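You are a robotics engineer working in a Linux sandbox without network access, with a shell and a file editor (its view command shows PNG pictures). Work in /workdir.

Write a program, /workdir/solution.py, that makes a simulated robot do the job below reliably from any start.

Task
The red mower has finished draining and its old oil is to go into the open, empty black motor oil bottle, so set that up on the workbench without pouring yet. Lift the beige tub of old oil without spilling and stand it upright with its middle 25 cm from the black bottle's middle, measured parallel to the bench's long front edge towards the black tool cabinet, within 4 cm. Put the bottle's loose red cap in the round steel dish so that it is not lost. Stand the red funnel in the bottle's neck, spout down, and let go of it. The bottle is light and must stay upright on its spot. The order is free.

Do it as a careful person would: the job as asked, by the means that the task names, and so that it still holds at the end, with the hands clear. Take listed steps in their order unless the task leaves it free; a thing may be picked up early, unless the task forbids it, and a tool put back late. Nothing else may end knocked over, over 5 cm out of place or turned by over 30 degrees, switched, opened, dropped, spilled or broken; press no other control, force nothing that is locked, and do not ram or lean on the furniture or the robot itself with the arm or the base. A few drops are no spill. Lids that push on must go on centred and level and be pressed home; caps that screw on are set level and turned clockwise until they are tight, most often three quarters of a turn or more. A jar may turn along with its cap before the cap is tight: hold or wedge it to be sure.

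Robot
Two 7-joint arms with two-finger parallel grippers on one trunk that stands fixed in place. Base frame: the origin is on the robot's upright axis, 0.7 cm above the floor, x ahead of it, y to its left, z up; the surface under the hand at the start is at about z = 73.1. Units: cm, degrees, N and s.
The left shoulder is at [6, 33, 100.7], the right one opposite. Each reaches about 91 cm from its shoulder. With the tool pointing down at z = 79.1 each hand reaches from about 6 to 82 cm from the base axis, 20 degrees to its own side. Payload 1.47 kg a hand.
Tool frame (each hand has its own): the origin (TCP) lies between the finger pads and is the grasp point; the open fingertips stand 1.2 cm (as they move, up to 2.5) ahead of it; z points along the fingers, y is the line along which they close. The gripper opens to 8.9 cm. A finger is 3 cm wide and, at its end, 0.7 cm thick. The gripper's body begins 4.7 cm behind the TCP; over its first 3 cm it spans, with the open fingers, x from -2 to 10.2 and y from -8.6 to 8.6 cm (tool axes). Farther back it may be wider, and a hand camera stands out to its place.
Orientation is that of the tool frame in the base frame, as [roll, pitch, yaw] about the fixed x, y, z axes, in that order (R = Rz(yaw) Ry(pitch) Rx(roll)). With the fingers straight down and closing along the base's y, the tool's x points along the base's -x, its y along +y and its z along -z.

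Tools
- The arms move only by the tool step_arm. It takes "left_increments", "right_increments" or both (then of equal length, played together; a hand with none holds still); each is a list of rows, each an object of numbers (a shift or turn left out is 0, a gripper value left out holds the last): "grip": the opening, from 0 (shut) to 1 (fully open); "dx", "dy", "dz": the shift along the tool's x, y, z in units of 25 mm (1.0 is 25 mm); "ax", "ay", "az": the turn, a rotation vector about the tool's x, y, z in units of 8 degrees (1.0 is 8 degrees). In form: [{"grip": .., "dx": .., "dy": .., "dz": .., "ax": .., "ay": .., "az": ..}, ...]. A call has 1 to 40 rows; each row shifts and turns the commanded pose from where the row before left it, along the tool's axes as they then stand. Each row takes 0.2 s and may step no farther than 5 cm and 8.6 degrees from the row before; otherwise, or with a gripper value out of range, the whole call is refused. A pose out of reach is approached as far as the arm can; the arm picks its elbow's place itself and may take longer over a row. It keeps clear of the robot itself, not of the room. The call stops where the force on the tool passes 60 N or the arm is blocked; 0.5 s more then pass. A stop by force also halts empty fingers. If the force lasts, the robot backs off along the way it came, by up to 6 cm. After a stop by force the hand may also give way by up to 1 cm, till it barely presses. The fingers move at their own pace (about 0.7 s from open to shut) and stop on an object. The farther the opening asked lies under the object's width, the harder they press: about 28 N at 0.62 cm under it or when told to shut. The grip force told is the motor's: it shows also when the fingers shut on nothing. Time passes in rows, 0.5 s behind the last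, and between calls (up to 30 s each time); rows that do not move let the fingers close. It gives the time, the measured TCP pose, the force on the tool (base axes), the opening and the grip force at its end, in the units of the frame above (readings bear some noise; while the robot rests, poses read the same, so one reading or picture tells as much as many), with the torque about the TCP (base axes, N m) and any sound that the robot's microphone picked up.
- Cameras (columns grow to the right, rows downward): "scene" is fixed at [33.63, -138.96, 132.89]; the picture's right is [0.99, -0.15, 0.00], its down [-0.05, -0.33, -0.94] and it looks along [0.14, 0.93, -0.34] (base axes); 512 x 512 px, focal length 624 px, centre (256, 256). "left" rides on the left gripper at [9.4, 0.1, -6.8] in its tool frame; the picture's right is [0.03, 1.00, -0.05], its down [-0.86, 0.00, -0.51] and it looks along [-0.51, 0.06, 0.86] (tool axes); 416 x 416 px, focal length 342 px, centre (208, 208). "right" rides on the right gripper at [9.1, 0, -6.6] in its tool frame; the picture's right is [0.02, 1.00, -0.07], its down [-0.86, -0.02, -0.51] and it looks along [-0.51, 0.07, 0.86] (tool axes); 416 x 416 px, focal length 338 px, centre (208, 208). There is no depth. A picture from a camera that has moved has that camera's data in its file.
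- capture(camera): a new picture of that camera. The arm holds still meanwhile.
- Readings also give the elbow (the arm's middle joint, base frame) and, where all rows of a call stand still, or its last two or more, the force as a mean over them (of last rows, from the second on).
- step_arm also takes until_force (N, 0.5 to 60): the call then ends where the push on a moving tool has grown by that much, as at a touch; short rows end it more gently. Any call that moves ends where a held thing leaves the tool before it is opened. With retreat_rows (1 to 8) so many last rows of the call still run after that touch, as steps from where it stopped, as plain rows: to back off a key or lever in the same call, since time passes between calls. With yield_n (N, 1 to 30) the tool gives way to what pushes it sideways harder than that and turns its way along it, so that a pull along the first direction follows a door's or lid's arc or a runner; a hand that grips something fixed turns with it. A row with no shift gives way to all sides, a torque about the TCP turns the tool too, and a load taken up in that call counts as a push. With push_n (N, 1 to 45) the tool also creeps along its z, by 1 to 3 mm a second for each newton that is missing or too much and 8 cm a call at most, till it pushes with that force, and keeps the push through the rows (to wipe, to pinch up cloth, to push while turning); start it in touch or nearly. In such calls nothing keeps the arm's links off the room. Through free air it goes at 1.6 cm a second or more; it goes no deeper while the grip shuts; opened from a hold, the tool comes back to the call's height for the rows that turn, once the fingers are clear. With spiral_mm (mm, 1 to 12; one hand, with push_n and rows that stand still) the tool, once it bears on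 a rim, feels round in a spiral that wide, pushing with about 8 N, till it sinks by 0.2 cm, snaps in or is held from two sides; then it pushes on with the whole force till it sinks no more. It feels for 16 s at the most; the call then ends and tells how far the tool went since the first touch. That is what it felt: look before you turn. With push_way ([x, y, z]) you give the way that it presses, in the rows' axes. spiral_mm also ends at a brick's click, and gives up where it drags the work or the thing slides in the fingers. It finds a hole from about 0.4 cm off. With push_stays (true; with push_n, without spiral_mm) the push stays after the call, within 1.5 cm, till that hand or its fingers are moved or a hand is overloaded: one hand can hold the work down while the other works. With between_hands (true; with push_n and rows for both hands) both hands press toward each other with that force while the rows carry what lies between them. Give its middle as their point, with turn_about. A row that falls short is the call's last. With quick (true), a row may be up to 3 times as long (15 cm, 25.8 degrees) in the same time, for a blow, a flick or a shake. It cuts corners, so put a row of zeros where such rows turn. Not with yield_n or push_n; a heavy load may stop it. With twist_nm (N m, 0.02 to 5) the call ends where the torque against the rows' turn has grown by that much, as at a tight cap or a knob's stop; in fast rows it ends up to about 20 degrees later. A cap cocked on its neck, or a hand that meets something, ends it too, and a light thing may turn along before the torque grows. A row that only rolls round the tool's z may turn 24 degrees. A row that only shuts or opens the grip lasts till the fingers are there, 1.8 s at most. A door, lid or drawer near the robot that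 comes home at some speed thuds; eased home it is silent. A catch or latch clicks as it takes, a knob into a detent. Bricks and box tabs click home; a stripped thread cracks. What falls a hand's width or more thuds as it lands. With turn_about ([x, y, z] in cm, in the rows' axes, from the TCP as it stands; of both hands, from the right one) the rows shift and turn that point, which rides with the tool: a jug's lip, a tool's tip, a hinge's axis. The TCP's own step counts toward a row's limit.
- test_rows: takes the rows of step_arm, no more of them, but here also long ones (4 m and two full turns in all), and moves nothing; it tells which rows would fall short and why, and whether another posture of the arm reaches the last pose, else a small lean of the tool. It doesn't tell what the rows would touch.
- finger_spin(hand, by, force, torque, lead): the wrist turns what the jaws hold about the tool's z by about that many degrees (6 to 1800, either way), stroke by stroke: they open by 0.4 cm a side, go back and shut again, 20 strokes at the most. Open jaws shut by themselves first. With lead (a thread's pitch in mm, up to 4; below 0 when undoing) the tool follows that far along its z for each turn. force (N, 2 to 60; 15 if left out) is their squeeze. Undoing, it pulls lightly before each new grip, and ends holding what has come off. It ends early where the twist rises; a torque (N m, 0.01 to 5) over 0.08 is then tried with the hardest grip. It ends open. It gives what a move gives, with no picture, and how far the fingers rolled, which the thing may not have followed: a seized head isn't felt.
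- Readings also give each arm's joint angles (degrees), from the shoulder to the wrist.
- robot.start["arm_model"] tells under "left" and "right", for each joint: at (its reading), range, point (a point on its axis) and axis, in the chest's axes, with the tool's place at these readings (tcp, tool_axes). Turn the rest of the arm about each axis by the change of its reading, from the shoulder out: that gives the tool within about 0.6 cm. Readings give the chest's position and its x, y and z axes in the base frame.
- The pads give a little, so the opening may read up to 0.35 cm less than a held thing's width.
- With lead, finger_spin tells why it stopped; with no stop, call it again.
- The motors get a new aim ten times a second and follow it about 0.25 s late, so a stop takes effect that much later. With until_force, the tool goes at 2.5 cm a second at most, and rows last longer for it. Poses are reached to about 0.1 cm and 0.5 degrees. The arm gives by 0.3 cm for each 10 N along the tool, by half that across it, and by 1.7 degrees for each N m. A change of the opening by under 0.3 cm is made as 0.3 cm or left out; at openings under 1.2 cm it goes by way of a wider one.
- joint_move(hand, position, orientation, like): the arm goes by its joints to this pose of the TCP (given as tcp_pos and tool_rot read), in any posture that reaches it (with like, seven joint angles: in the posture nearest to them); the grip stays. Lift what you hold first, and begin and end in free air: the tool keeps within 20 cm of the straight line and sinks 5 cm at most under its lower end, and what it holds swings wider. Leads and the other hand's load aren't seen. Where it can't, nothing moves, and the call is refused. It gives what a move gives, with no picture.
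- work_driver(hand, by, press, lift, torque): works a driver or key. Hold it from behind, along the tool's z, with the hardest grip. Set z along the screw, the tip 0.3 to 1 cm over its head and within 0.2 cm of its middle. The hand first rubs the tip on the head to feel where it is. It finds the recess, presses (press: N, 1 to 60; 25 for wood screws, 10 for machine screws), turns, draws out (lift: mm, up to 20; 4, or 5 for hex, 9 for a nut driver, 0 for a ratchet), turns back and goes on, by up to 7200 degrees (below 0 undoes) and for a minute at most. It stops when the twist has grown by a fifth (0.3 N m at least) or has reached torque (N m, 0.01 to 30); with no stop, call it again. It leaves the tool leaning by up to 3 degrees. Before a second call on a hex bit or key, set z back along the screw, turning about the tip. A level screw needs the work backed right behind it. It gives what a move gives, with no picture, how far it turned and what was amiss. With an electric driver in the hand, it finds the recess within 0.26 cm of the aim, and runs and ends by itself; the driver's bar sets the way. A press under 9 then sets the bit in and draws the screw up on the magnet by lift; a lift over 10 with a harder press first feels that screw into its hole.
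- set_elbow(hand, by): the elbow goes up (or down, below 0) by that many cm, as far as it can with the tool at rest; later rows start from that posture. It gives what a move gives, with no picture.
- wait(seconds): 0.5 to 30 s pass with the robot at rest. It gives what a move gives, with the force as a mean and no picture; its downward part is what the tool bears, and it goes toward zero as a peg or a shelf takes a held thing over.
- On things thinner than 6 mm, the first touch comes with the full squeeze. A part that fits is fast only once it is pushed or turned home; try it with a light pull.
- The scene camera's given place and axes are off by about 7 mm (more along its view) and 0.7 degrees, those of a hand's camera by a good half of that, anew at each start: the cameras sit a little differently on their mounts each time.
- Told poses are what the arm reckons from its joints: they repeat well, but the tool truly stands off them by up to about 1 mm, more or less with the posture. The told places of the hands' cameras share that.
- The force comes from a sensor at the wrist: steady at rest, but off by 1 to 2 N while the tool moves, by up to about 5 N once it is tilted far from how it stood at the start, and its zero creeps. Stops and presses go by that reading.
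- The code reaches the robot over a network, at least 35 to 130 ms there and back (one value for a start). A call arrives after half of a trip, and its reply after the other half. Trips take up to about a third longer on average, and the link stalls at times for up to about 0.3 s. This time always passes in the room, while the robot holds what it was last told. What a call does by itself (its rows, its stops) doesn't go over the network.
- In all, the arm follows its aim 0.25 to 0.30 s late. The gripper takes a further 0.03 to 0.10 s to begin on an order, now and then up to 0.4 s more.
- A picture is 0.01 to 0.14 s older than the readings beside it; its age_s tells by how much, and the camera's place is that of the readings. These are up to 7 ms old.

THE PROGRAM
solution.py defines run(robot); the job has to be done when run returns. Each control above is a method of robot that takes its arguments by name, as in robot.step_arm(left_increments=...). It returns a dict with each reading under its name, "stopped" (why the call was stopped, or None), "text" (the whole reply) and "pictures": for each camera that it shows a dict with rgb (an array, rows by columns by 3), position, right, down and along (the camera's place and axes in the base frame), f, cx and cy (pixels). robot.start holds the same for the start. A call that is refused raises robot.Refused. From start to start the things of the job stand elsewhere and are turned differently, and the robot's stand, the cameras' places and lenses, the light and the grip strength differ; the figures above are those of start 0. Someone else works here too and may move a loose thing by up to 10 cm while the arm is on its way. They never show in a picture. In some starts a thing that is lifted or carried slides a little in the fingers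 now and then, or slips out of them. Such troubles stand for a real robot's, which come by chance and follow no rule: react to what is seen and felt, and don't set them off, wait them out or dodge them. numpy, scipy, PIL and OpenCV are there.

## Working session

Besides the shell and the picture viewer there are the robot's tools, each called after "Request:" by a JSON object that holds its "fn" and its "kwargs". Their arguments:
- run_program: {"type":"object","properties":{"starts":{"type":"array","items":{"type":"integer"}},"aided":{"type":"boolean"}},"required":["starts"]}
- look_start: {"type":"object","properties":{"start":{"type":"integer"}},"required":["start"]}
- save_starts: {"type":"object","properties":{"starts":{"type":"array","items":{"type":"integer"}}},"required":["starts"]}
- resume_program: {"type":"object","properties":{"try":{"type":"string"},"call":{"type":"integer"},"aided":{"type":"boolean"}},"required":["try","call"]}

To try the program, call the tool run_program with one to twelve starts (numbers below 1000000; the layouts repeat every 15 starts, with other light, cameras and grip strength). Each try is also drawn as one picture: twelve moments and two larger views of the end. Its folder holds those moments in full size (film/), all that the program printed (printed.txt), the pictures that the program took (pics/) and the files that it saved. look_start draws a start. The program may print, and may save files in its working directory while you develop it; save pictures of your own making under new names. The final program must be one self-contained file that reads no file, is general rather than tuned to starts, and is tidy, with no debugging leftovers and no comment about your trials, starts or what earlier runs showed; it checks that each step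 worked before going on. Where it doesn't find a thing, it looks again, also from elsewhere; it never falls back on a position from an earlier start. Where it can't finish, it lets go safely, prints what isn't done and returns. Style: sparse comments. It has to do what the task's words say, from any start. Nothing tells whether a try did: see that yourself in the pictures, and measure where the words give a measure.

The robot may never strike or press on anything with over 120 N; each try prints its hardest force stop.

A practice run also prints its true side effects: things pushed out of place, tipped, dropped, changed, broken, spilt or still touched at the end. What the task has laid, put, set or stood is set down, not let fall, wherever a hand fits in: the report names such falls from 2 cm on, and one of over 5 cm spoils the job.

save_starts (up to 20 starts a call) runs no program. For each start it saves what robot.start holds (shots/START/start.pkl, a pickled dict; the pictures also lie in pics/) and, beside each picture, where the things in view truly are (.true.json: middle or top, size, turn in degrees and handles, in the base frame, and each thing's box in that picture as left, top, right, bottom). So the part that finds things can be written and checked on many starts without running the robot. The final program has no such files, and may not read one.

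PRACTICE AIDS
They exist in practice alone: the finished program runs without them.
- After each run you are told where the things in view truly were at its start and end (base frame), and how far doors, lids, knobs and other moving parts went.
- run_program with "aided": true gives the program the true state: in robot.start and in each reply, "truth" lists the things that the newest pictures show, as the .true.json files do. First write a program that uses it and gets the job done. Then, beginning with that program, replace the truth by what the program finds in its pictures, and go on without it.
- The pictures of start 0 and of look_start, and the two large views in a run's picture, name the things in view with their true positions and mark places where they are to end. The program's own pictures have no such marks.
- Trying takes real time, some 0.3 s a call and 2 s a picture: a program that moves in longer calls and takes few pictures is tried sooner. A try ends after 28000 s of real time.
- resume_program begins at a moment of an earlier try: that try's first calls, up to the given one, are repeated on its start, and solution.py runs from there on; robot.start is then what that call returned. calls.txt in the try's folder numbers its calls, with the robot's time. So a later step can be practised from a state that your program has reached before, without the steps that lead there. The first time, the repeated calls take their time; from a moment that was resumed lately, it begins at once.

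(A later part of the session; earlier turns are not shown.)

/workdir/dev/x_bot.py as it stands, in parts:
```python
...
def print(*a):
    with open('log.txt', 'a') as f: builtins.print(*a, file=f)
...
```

Request:
{"fn": "run_program", "kwargs": {"starts": [312,313,314,48213,90871,271829,604452,777775]}}

```text
start 312: the program ran to its end; ended at 363 s after 206 calls; force stops 0; side effects: none; picture: runs/040_start312/film.png
truly, at the start (base frame, cm): funnel middle [35.2, -14.4, 79.9], turned 8.0 degrees; motor oil bottle middle [44.1, 6.0, 84.7], turned -88.0 degrees; jack stand middle [90.4, 23.0, 85.8], turned -108.0 degrees; lid middle [33.6, 12.5, 74.9], turned -84.0 degrees; steel parts dish middle [54.4, 27.6, 75.9], turned 91.0 degrees; plastic tub middle [74.1, -9.0, 78.1], turned -91.0 degrees; workbench top top [61.8, -23.4, 73.9], turned -88.0 degrees; lid middle [57.1, -3.6, 88.7], turned -144.0 degrees
truly, at the end (base frame, cm): funnel middle [43.5, 5.3, 95.9], turned -133.0 degrees; motor oil bottle middle [44.1, 6.0, 84.7], turned -88.0 degrees; jack stand middle [90.4, 23.0, 85.8], turned -108.0 degrees; lid middle [54.7, 27.5, 76.3], turned -84.0 degrees; steel parts dish middle [54.4, 27.6, 75.9], turned 91.0 degrees; plastic tub middle [45.5, -18.9, 78.1], turned -89.0 degrees; workbench top top [61.8, -23.4, 73.9], turned -88.0 degrees; lid middle [49.7, 47.6, 88.7], turned 121.0 degrees; chain lube can middle [49.7, 47.6, 81.7], turned 121.0 degrees
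truly, parts that move: red mower rear right wheel turns from 0 (shut) to 360 (open) degrees: -0 at the start, -0 to -0 on the way, -0 at the end; red mower front right wheel turns from 0 (shut) to 360 (open) degrees: -0 at the start, -0 to -0 on the way, -0 at the end; jack stand release lever turns from 0 (shut) to 48 (open) degrees: -0 at the start, -0 to -0 on the way, -0 at the end; jack stand post slides from 0 (shut) to 129 (open) mm: 25.3 at the start, 25.3 to 25.3 on the way, 25.3 at the end; red mower oil drain boss slides from 0 (shut) to 0 (open) mm: 0 at the start, 0 to 0 on the way, 0 at the end; red mower crankshaft hub turns from 0 (shut) to 360 (open) degrees: 0 at the start, 0 to 0 on the way, 0 at the end; red mower primer bulb slides from 0 (shut) to 7 (open) mm: -0 at the start, -0 to -0 on the way, -0 at the end

start 313: the program ran to its end; ended at 259 s after 145 calls; force stops 0; side effects: none; picture: runs/040_start313/film.png
truly, at the start (base frame, cm): funnel middle [31.7, -21.3, 82.9], turned -44.0 degrees; motor oil bottle middle [61.6, 15.2, 87.8], turned -83.0 degrees; jack stand middle [85.5, 32.7, 88.9], turned -103.0 degrees; lid middle [29.7, 17.7, 77.7], turned -83.0 degrees; steel parts dish middle [41.7, 47.9, 78.7], turned 142.0 degrees; plastic tub middle [73.1, -1.9, 81.0], turned -95.0 degrees; workbench top top [60.3, -17.3, 76.6], turned -83.0 degrees; lid middle [50.4, -37.9, 91.9], turned 22.0 degrees
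truly, at the end (base frame, cm): funnel middle [61.5, 14.2, 99.3], turned -105.0 degrees; motor oil bottle middle [61.7, 15.2, 87.8], turned -83.0 degrees; jack stand middle [85.5, 32.7, 88.9], turned -103.0 degrees; lid middle [41.7, 47.4, 79.1], turned -83.0 degrees; steel parts dish middle [41.7, 47.9, 78.7], turned 142.0 degrees; plastic tub middle [64.6, -9.6, 81.0], turned -95.0 degrees; workbench top top [60.3, -17.3, 76.6], turned -83.0 degrees; lid middle [50.4, -37.9, 91.9], turned 22.0 degrees; chain lube can middle [50.4, -37.9, 84.7], turned 22.0 degrees; red mower rear right wheel middle [84.3, 39.2, 119.3], turned to -0.0 degrees (shut 0.0, open 360.0)
truly, parts that move: red mower rear right wheel turns from 0 (shut) to 360 (open) degrees: -0 at the start, -0 to -0 on the way, -0 at the end; jack stand post slides from 0 (shut) to 132 (open) mm: 26 at the start, 26 to 26 on the way, 26 at the end; jack stand release lever turns from 0 (shut) to 48 (open) degrees: -0 at the start, -0 to -0 on the way, -0 at the end; red mower front right wheel turns from 0 (shut) to 360 (open) degrees: -0 at the start, -0 to -0 on the way, -0 at the end

start 314: the program ran to its end; ended at 245 s after 144 calls; force stops 0; side effects: none; picture: runs/040_start314/film.png
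truly, at the start (base frame, cm): funnel middle [54.0, -34.1, 83.2], turned -152.0 degrees; motor oil bottle middle [57.9, 7.5, 88.1], turned -88.0 degrees; jack stand middle [98.5, 24.0, 89.2], turned -108.0 degrees; lid middle [41.9, 12.7, 78.0], turned -92.0 degrees; steel parts dish middle [49.8, 28.8, 79.0], turned 89.0 degrees; plastic tub middle [82.5, -9.1, 81.5], turned -103.0 degrees; workbench top top [69.3, -23.9, 76.9], turned -88.0 degrees
truly, at the end (base frame, cm): funnel middle [57.4, 8.4, 99.6], turned 123.0 degrees; motor oil bottle middle [57.9, 7.6, 88.1], turned -88.0 degrees; jack stand middle [98.5, 24.0, 89.2], turned -108.0 degrees; lid middle [49.8, 29.0, 79.4], turned -92.0 degrees; steel parts dish middle [49.8, 28.8, 79.0], turned 89.0 degrees; plastic tub middle [58.6, -16.7, 81.5], turned -98.0 degrees; workbench top top [69.3, -23.9, 76.9], turned -88.0 degrees; lid middle [70.5, 35.6, 92.2], turned -61.0 degrees
truly, parts that move: jack stand release lever turns from 0 (shut) to 48 (open) degrees: -0 at the start, -0 to -0 on the way, -0 at the end; jack stand post slides from 0 (shut) to 132 (open) mm: 26 at the start, 26 to 26 on the way, 26 at the end; red mower rear right wheel turns from 0 (shut) to 360 (open) degrees: -0 at the start, -0 to -0 on the way, -0 at the end; red mower front right wheel turns from 0 (shut) to 360 (open) degrees: -0 at the start, -0 to -0 on the way, -0 at the end; red mower crankshaft hub turns from 0 (shut) to 360 (open) degrees: 0 at the start, 0 to 0 on the way, 0 at the end

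start 48213: the program ran to its end; ended at 290 s after 171 calls; force stops 0; side effects: none; picture: runs/040_start48213/film.png
truly, at the start (base frame, cm): funnel middle [45.2, -22.8, 84.7], turned -176.0 degrees; motor oil bottle middle [71.2, -3.6, 89.7], turned -94.0 degrees; jack stand middle [90.6, 12.4, 90.8], turned -114.0 degrees; lid middle [30.6, 8.8, 79.5], turned -96.0 degrees; steel parts dish middle [37.3, 20.8, 80.5], turned 104.0 degrees; plastic tub middle [71.8, -19.9, 82.9], turned -106.0 degrees; workbench top top [56.0, -33.0, 78.3], turned -94.0 degrees; lid middle [56.3, -9.3, 93.9], turned -6.0 degrees; chain lube can middle [56.3, -9.3, 86.6], turned -6.0 degrees; paint can middle [60.5, 28.3, 86.6], turned -36.0 degrees
truly, at the end (base frame, cm): funnel middle [71.7, -4.4, 101.4], turned -65.0 degrees; motor oil bottle middle [71.3, -3.6, 89.7], turned -94.0 degrees; jack stand middle [90.6, 12.4, 90.8], turned -114.0 degrees; lid middle [38.0, 21.0, 80.9], turned -95.0 degrees; steel parts dish middle [37.3, 20.8, 80.5], turned 104.0 degrees; plastic tub middle [69.7, -28.5, 82.9], turned -105.0 degrees; workbench top top [56.0, -33.0, 78.3], turned -94.0 degrees
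truly, parts that move: red mower rear right wheel turns from 0 (shut) to 360 (open) degrees: -0 at the start, -0 to -0 on the way, -0 at the end; red mower front right wheel turns from 0 (shut) to 360 (open) degrees: -0 at the start, -0 to -0 on the way, -0 at the end; jack stand release lever turns from 0 (shut) to 48 (open) degrees: -0 at the start, -0 to -0 on the way, -0 at the end; jack stand post slides from 0 (shut) to 134 (open) mm: 26.5 at the start, 26.5 to 26.5 on the way, 26.5 at the end; red mower oil drain boss slides from 0 (shut) to 0 (open) mm: 0 at the start, 0 to 0 on the way, 0 at the end

start 90871: the program ran to its end; ended at 269 s after 149 calls; force stops 0; side effects: none; picture: runs/040_start90871/film.png
truly, at the start (base frame, cm): funnel middle [34.0, -33.4, 80.8], turned 150.0 degrees; motor oil bottle middle [44.3, -1.1, 85.6], turned -93.0 degrees; jack stand middle [88.5, 12.2, 86.6], turned -113.0 degrees; lid middle [31.8, 6.0, 75.8], turned -98.0 degrees; steel parts dish middle [32.4, 32.3, 76.7], turned 113.0 degrees; plastic tub middle [71.0, -20.1, 78.9], turned -109.0 degrees; workbench top top [55.8, -31.8, 74.7], turned -93.0 degrees
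truly, at the end (base frame, cm): funnel middle [43.3, -1.1, 96.8], turned 178.0 degrees; motor oil bottle middle [44.3, -1.1, 85.6], turned -93.0 degrees; jack stand middle [88.5, 12.2, 86.6], turned -113.0 degrees; lid middle [32.8, 32.2, 77.1], turned -98.0 degrees; steel parts dish middle [32.4, 32.3, 76.7], turned 113.0 degrees; plastic tub middle [42.8, -26.3, 78.9], turned -110.0 degrees; workbench top top [55.8, -31.8, 74.7], turned -93.0 degrees; paint can middle [29.6, -57.8, 82.4], turned -132.0 degrees
truly, parts that move: red mower rear right wheel turns from 0 (shut) to 360 (open) degrees: -0 at the start, -0 to -0 on the way, -0 at the end; red mower front right wheel turns from 0 (shut) to 360 (open) degrees: -0 at the start, -0 to -0 on the way, -0 at the end; jack stand release lever turns from 0 (shut) to 48 (open) degrees: -0 at the start, -0 to -0 on the way, -0 at the end; jack stand post slides from 0 (shut) to 129 (open) mm: 25.4 at the start, 25.4 to 25.4 on the way, 25.4 at the end; red mower crankshaft hub turns from 0 (shut) to 360 (open) degrees: 0 at the start, 0 to 0 on the way, 0 at the end

start 271829: the program ran to its end; ended at 324 s after 189 calls; force stops 0; side effects: none; picture: runs/040_start271829/film.png
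truly, at the start (base frame, cm): funnel middle [54.0, -34.1, 83.2], turned -152.0 degrees; motor oil bottle middle [57.9, 7.5, 88.1], turned -88.0 degrees; jack stand middle [98.5, 24.0, 89.2], turned -108.0 degrees; lid middle [41.9, 12.7, 78.0], turned -92.0 degrees; steel parts dish middle [49.8, 28.8, 79.0], turned 89.0 degrees; plastic tub middle [82.5, -9.1, 81.5], turned -103.0 degrees; workbench top top [69.3, -23.9, 76.9], turned -88.0 degrees
truly, at the end (base frame, cm): funnel middle [57.2, 8.1, 99.6], turned 140.0 degrees; motor oil bottle middle [57.9, 7.5, 88.1], turned -88.0 degrees; jack stand middle [98.5, 24.0, 89.2], turned -108.0 degrees; lid middle [50.2, 28.8, 79.4], turned -92.0 degrees; steel parts dish middle [49.8, 28.8, 79.0], turned 89.0 degrees; plastic tub middle [59.1, -17.3, 81.5], turned -99.0 degrees; workbench top top [69.3, -23.9, 76.9], turned -88.0 degrees; lid middle [70.5, 35.6, 92.2], turned -61.0 degrees
truly, parts that move: jack stand release lever turns from 0 (shut) to 48 (open) degrees: -0 at the start, -0 to -0 on the way, -0 at the end; jack stand post slides from 0 (shut) to 132 (open) mm: 26 at the start, 26 to 26 on the way, 26 at the end; red mower rear right wheel turns from 0 (shut) to 360 (open) degrees: -0 at the start, -0 to -0 on the way, -0 at the end; red mower front right wheel turns from 0 (shut) to 360 (open) degrees: -0 at the start, -0 to -0 on the way, -0 at the end; red mower crankshaft hub turns from 0 (shut) to 360 (open) degrees: 0 at the start, 0 to 0 on the way, 0 at the end

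start 604452: the program ran to its end; ended at 259 s after 147 calls; force stops 0; side effects: none; picture: runs/040_start604452/film.png
truly, at the start (base frame, cm): funnel middle [35.2, -14.4, 79.9], turned 8.0 degrees; motor oil bottle middle [44.1, 6.0, 84.7], turned -88.0 degrees; jack stand middle [90.4, 23.0, 85.8], turned -108.0 degrees; lid middle [33.6, 12.5, 74.9], turned -84.0 degrees; steel parts dish middle [54.4, 27.6, 75.9], turned 91.0 degrees; plastic tub middle [74.1, -9.0, 78.1], turned -91.0 degrees; workbench top top [61.8, -23.4, 73.9], turned -88.0 degrees
truly, at the end (base frame, cm): funnel middle [45.0, 6.3, 96.0], turned 22.0 degrees; motor oil bottle middle [44.1, 6.0, 84.7], turned -88.0 degrees; jack stand middle [90.4, 23.0, 85.8], turned -108.0 degrees; lid middle [54.7, 27.3, 76.3], turned -84.0 degrees; steel parts dish middle [54.4, 27.6, 75.9], turned 91.0 degrees; plastic tub middle [44.8, -19.1, 78.1], turned -90.0 degrees; workbench top top [61.8, -23.4, 73.9], turned -88.0 degrees; lid middle [49.7, 47.6, 88.7], turned 121.0 degrees; chain lube can middle [49.7, 47.6, 81.7], turned 121.0 degrees
truly, parts that move: red mower rear right wheel turns from 0 (shut) to 360 (open) degrees: -0 at the start, -0 to -0 on the way, -0 at the end; red mower front right wheel turns from 0 (shut) to 360 (open) degrees: -0 at the start, -0 to -0 on the way, -0 at the end; jack stand release lever turns from 0 (shut) to 48 (open) degrees: -0 at the start, -0 to -0 on the way, -0 at the end; jack stand post slides from 0 (shut) to 129 (open) mm: 25.3 at the start, 25.3 to 25.3 on the way, 25.3 at the end; red mower trailing shield turns from 0 (shut) to 80 (open) degrees: -0 at the start, -0 to -0 on the way, -0 at the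 end

start 777775: the program ran to its end; ended at 268 s after 147 calls; force stops 0; side effects: none; picture: runs/040_start777775/film.png
truly, at the start (base frame, cm): funnel middle [61.1, -26.7, 81.9], turned -55.0 degrees; motor oil bottle middle [53.2, -1.3, 86.8], turned -84.0 degrees; jack stand middle [96.2, 18.7, 87.9], turned -104.0 degrees; lid middle [40.2, 4.7, 76.7], turned -84.0 degrees; steel parts dish middle [63.9, 26.6, 77.7], turned 129.0 degrees; plastic tub middle [83.9, -16.7, 80.2], turned -101.0 degrees; workbench top top [70.1, -30.9, 75.6], turned -84.0 degrees
truly, at the end (base frame, cm): funnel middle [54.0, -0.7, 98.3], turned 36.0 degrees; motor oil bottle middle [53.2, -1.3, 86.8], turned -84.0 degrees; jack stand middle [96.2, 18.7, 87.9], turned -104.0 degrees; lid middle [64.2, 26.8, 78.1], turned -84.0 degrees; steel parts dish middle [63.9, 26.6, 77.7], turned 129.0 degrees; plastic tub middle [55.7, -26.2, 80.2], turned -102.0 degrees; workbench top top [70.1, -30.9, 75.6], turned -84.0 degrees
truly, parts that move: red mower rear right wheel turns from 0 (shut) to 360 (open) degrees: -0 at the start, -0 to -0 on the way, -0 at the end; jack stand release lever turns from 0 (shut) to 48 (open) degrees: -0 at the start, -0 to -0 on the way, -0 at the end; jack stand post slides from 0 (shut) to 132 (open) mm: 26 at the start, 26 to 26 on the way, 26 at the end; red mower trailing shield turns from 0 (shut) to 80 (open) degrees: -0 at the start, -0 to -0 on the way, -0 at the end; red mower front right wheel turns from 0 (shut) to 360 (open) degrees: -0 at the start, -0 to -0 on the way, -0 at the end; red mower crankshaft hub turns from 0 (shut) to 360 (open) degrees: 0 at the start, 0 to 0 on the way, 0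 at the end
```

```bash
cd /workdir; cat runs/040_*/printed.txt; cmp solution.py solution_v2.py && echo same; python3 - <<'E'
import numpy as np, cv2, glob, os
R={312:(44.1,6,45.5,-18.9,-88),313:(61.7,15.2,64.6,-9.6,-83),314:(57.9,7.6,58.6,-16.7,-88),48213:(71.3,-3.6,69.7,-28.5,-94),90871:(44.3,-1.1,42.8,-26.3,-93),271829:(57.9,7.5,59.1,-17.3,-88),604452:(44.1,6,44.8,-19.1,-88),777775:(53.2,-1.3,55.7,-26.2,-84)}
print({k:round(float(np.hypot(x+25*np.cos(np.radians(a))-u,y+25*np.sin(np.radians(a))-v)),2) for k,(x,y,u,v,a) in R.items()})
for s in (312,48213,271829):
    F=[f for f in sorted(glob.glob(f'runs/040_start{s}/pics/*.png')) if not os.path.basename(f).startswith('000')]
    L=[l.split() for l in open(f'runs/040_start{s}/calls.txt') if l[0].isdigit()]
    d=lambda k: float(L[k][1])-float(L[k-1][1])
    for f,i in zip(F,[i for i,l in enumerate(L) if l[3]=='capture']):
        if i+8<len(L) and L[i+1][3]==L[i+2][3]==L[i+3][3]=='step_arm' and 3.5<d(i+1)<4.5 and d(i+2)<1.9:
            print(s,os.path.basename(f)[:3],' '.join('%s %.1f'%(L[k][3][:4],d(k)) for k in range(i+1,i+8)))
    ims=[]
    for f in F[14:-6]:
        im=cv2.resize(((cv2.imread(f)/255.)**0.7*255).astype(np.uint8),(120,120),interpolation=cv2.INTER_AREA)
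        cv2.putText(im,os.path.basename(f)[:5],(2,11),0,0.36,(0,255,255)); ims.append(im)
    ims+=[0*ims[0]]*(-len(ims)%10)
    cv2.imwrite(f'my/e{s}.png',np.vstack([np.hstack(ims[i:i+10]) for i in range(0,len(ims),10)]))
E
```

```text
same
{312: 0.53, 313: 0.15, 314: 0.71, 48213: 0.15, 90871: 0.3, 271829: 0.38, 604452: 0.21, 777775: 0.12}
312 050 step 4.0 step 1.2 step 4.6 capt 0.1 step 3.8 step 1.0 step 2.2
312 056 step 3.8 step 1.0 step 2.2 step 3.1 step 1.2 capt 0.0 step 3.0
312 082 step 3.8 step 1.2 step 4.1 step 1.2 step 1.5 step 1.3 join 5.3
312 096 step 3.7 step 1.8 step 1.2 capt 0.0 step 1.8 capt 0.0 step 3.5
312 107 step 3.9 step 1.1 step 5.0 step 3.0 step 1.0 step 1.8 step 2.9
312 124 step 3.7 step 1.3 step 3.3 capt 0.1 step 2.0 step 1.2 step 1.6
312 138 step 3.8 step 1.4 step 1.2 capt 0.1 step 1.8 capt 0.0 step 2.1
312 149 step 3.8 step 1.2 step 4.3 capt 0.0 step 4.2 join 1.8 step 2.2
312 167 step 4.4 step 1.0 step 1.0 capt 0.0 capt 0.1 step 1.4 join 6.2
312 193 step 3.8 step 1.2 step 4.3 step 1.2 step 1.4 step 2.3 step 1.2
312 213 step 3.8 step 1.2 step 7.2 step 3.0 step 1.2 step 1.8 step 2.3
48213 049 step 3.8 step 1.6 step 2.8 capt 0.1 step 4.1 step 1.0 step 2.2
48213 054 step 4.1 step 1.0 step 2.2 step 1.6 step 1.2 capt 0.0 step 3.0
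48213 082 step 4.0 step 1.2 step 5.2 step 3.0 step 1.2 step 1.8 step 2.7
48213 099 step 4.0 step 1.2 step 3.4 capt 0.0 step 2.7 step 1.2 step 1.6
48213 125 step 3.8 step 1.2 step 3.4 capt 0.0 step 2.7 join 2.5 step 1.6
48213 171 step 4.0 step 1.3 step 3.6 step 2.2 step 1.0 step 1.8 step 2.5
271829 050 step 3.9 step 1.5 step 3.3 capt 0.1 step 4.3 step 1.0 step 2.2
271829 055 step 4.3 step 1.0 step 2.2 step 2.1 step 1.2 capt 0.1 step 3.1
271829 081 step 3.9 step 1.2 step 2.5 step 1.1 step 1.5 join 5.1 step 1.9
271829 116 step 3.9 step 1.2 step 5.2 step 1.1 step 1.3 step 1.1 step 1.0
271829 134 step 3.8 step 1.3 step 5.2 step 3.0 step 1.2 step 1.9 step 2.9
271829 151 step 4.1 step 1.2 step 3.6 capt 0.1 step 3.0 join 2.1 step 1.8
271829 196 step 4.1 step 1.2 step 6.3 step 3.5 step 1.3 step 1.8 step 2.5
```

View /workdir/my/e312.png

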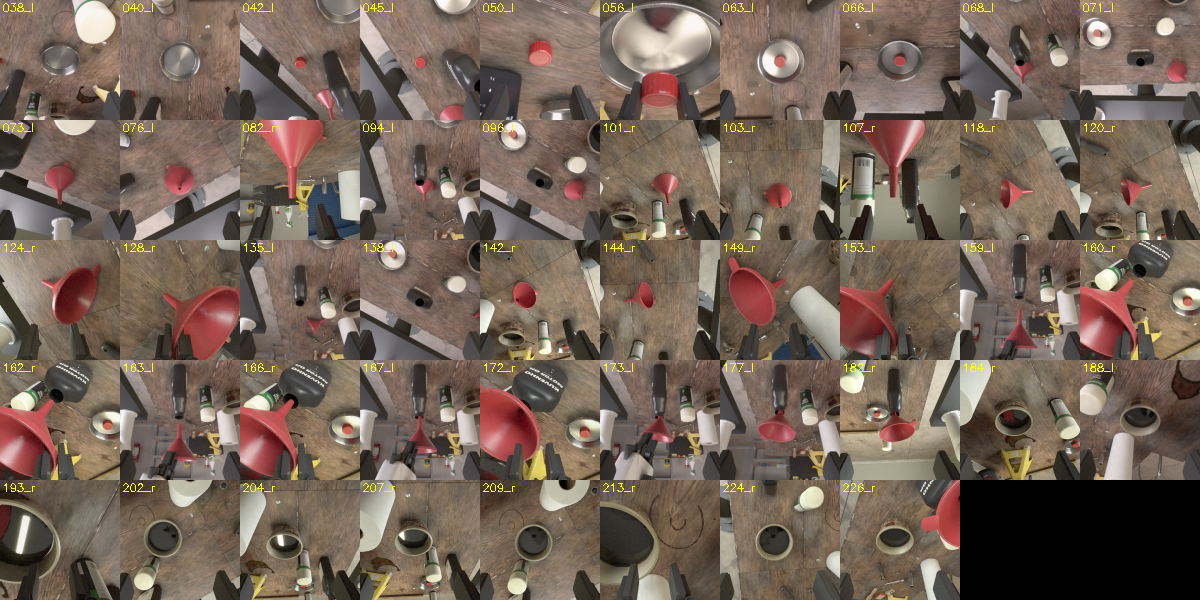

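View /workdir/my/e48213.png

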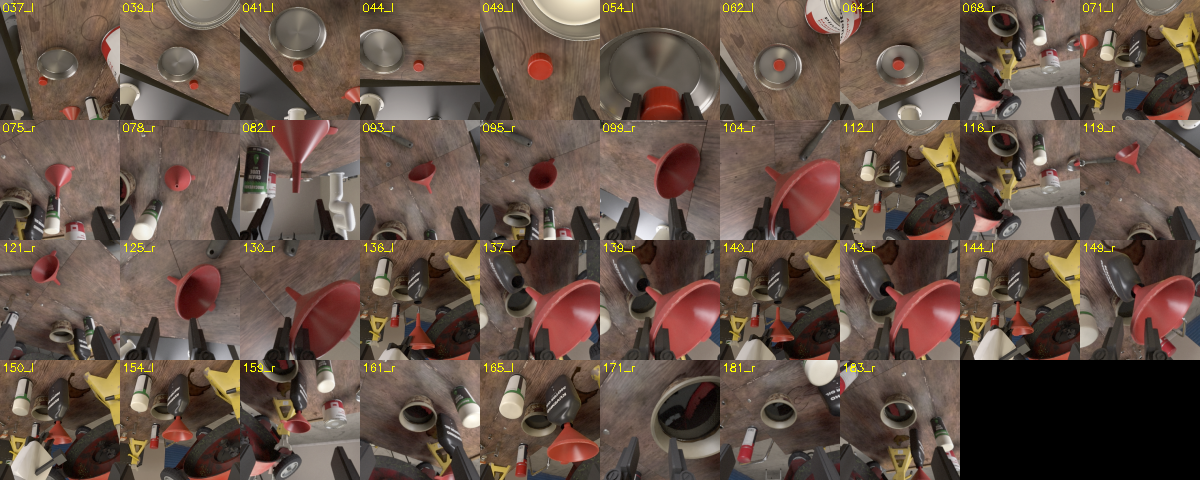

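View /workdir/my/e271829.png

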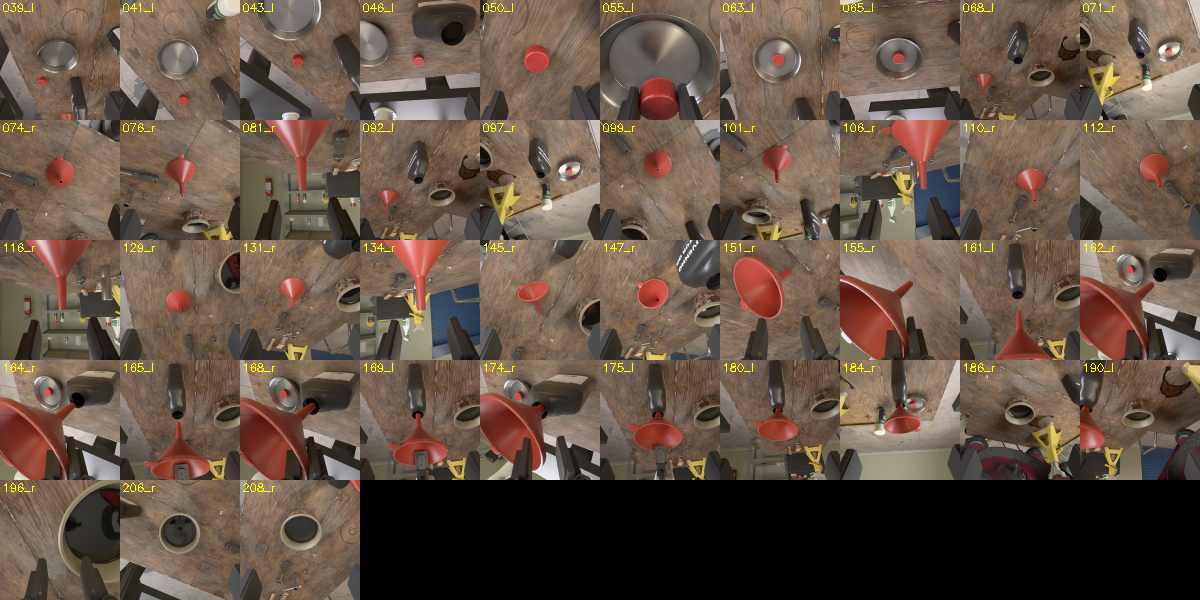

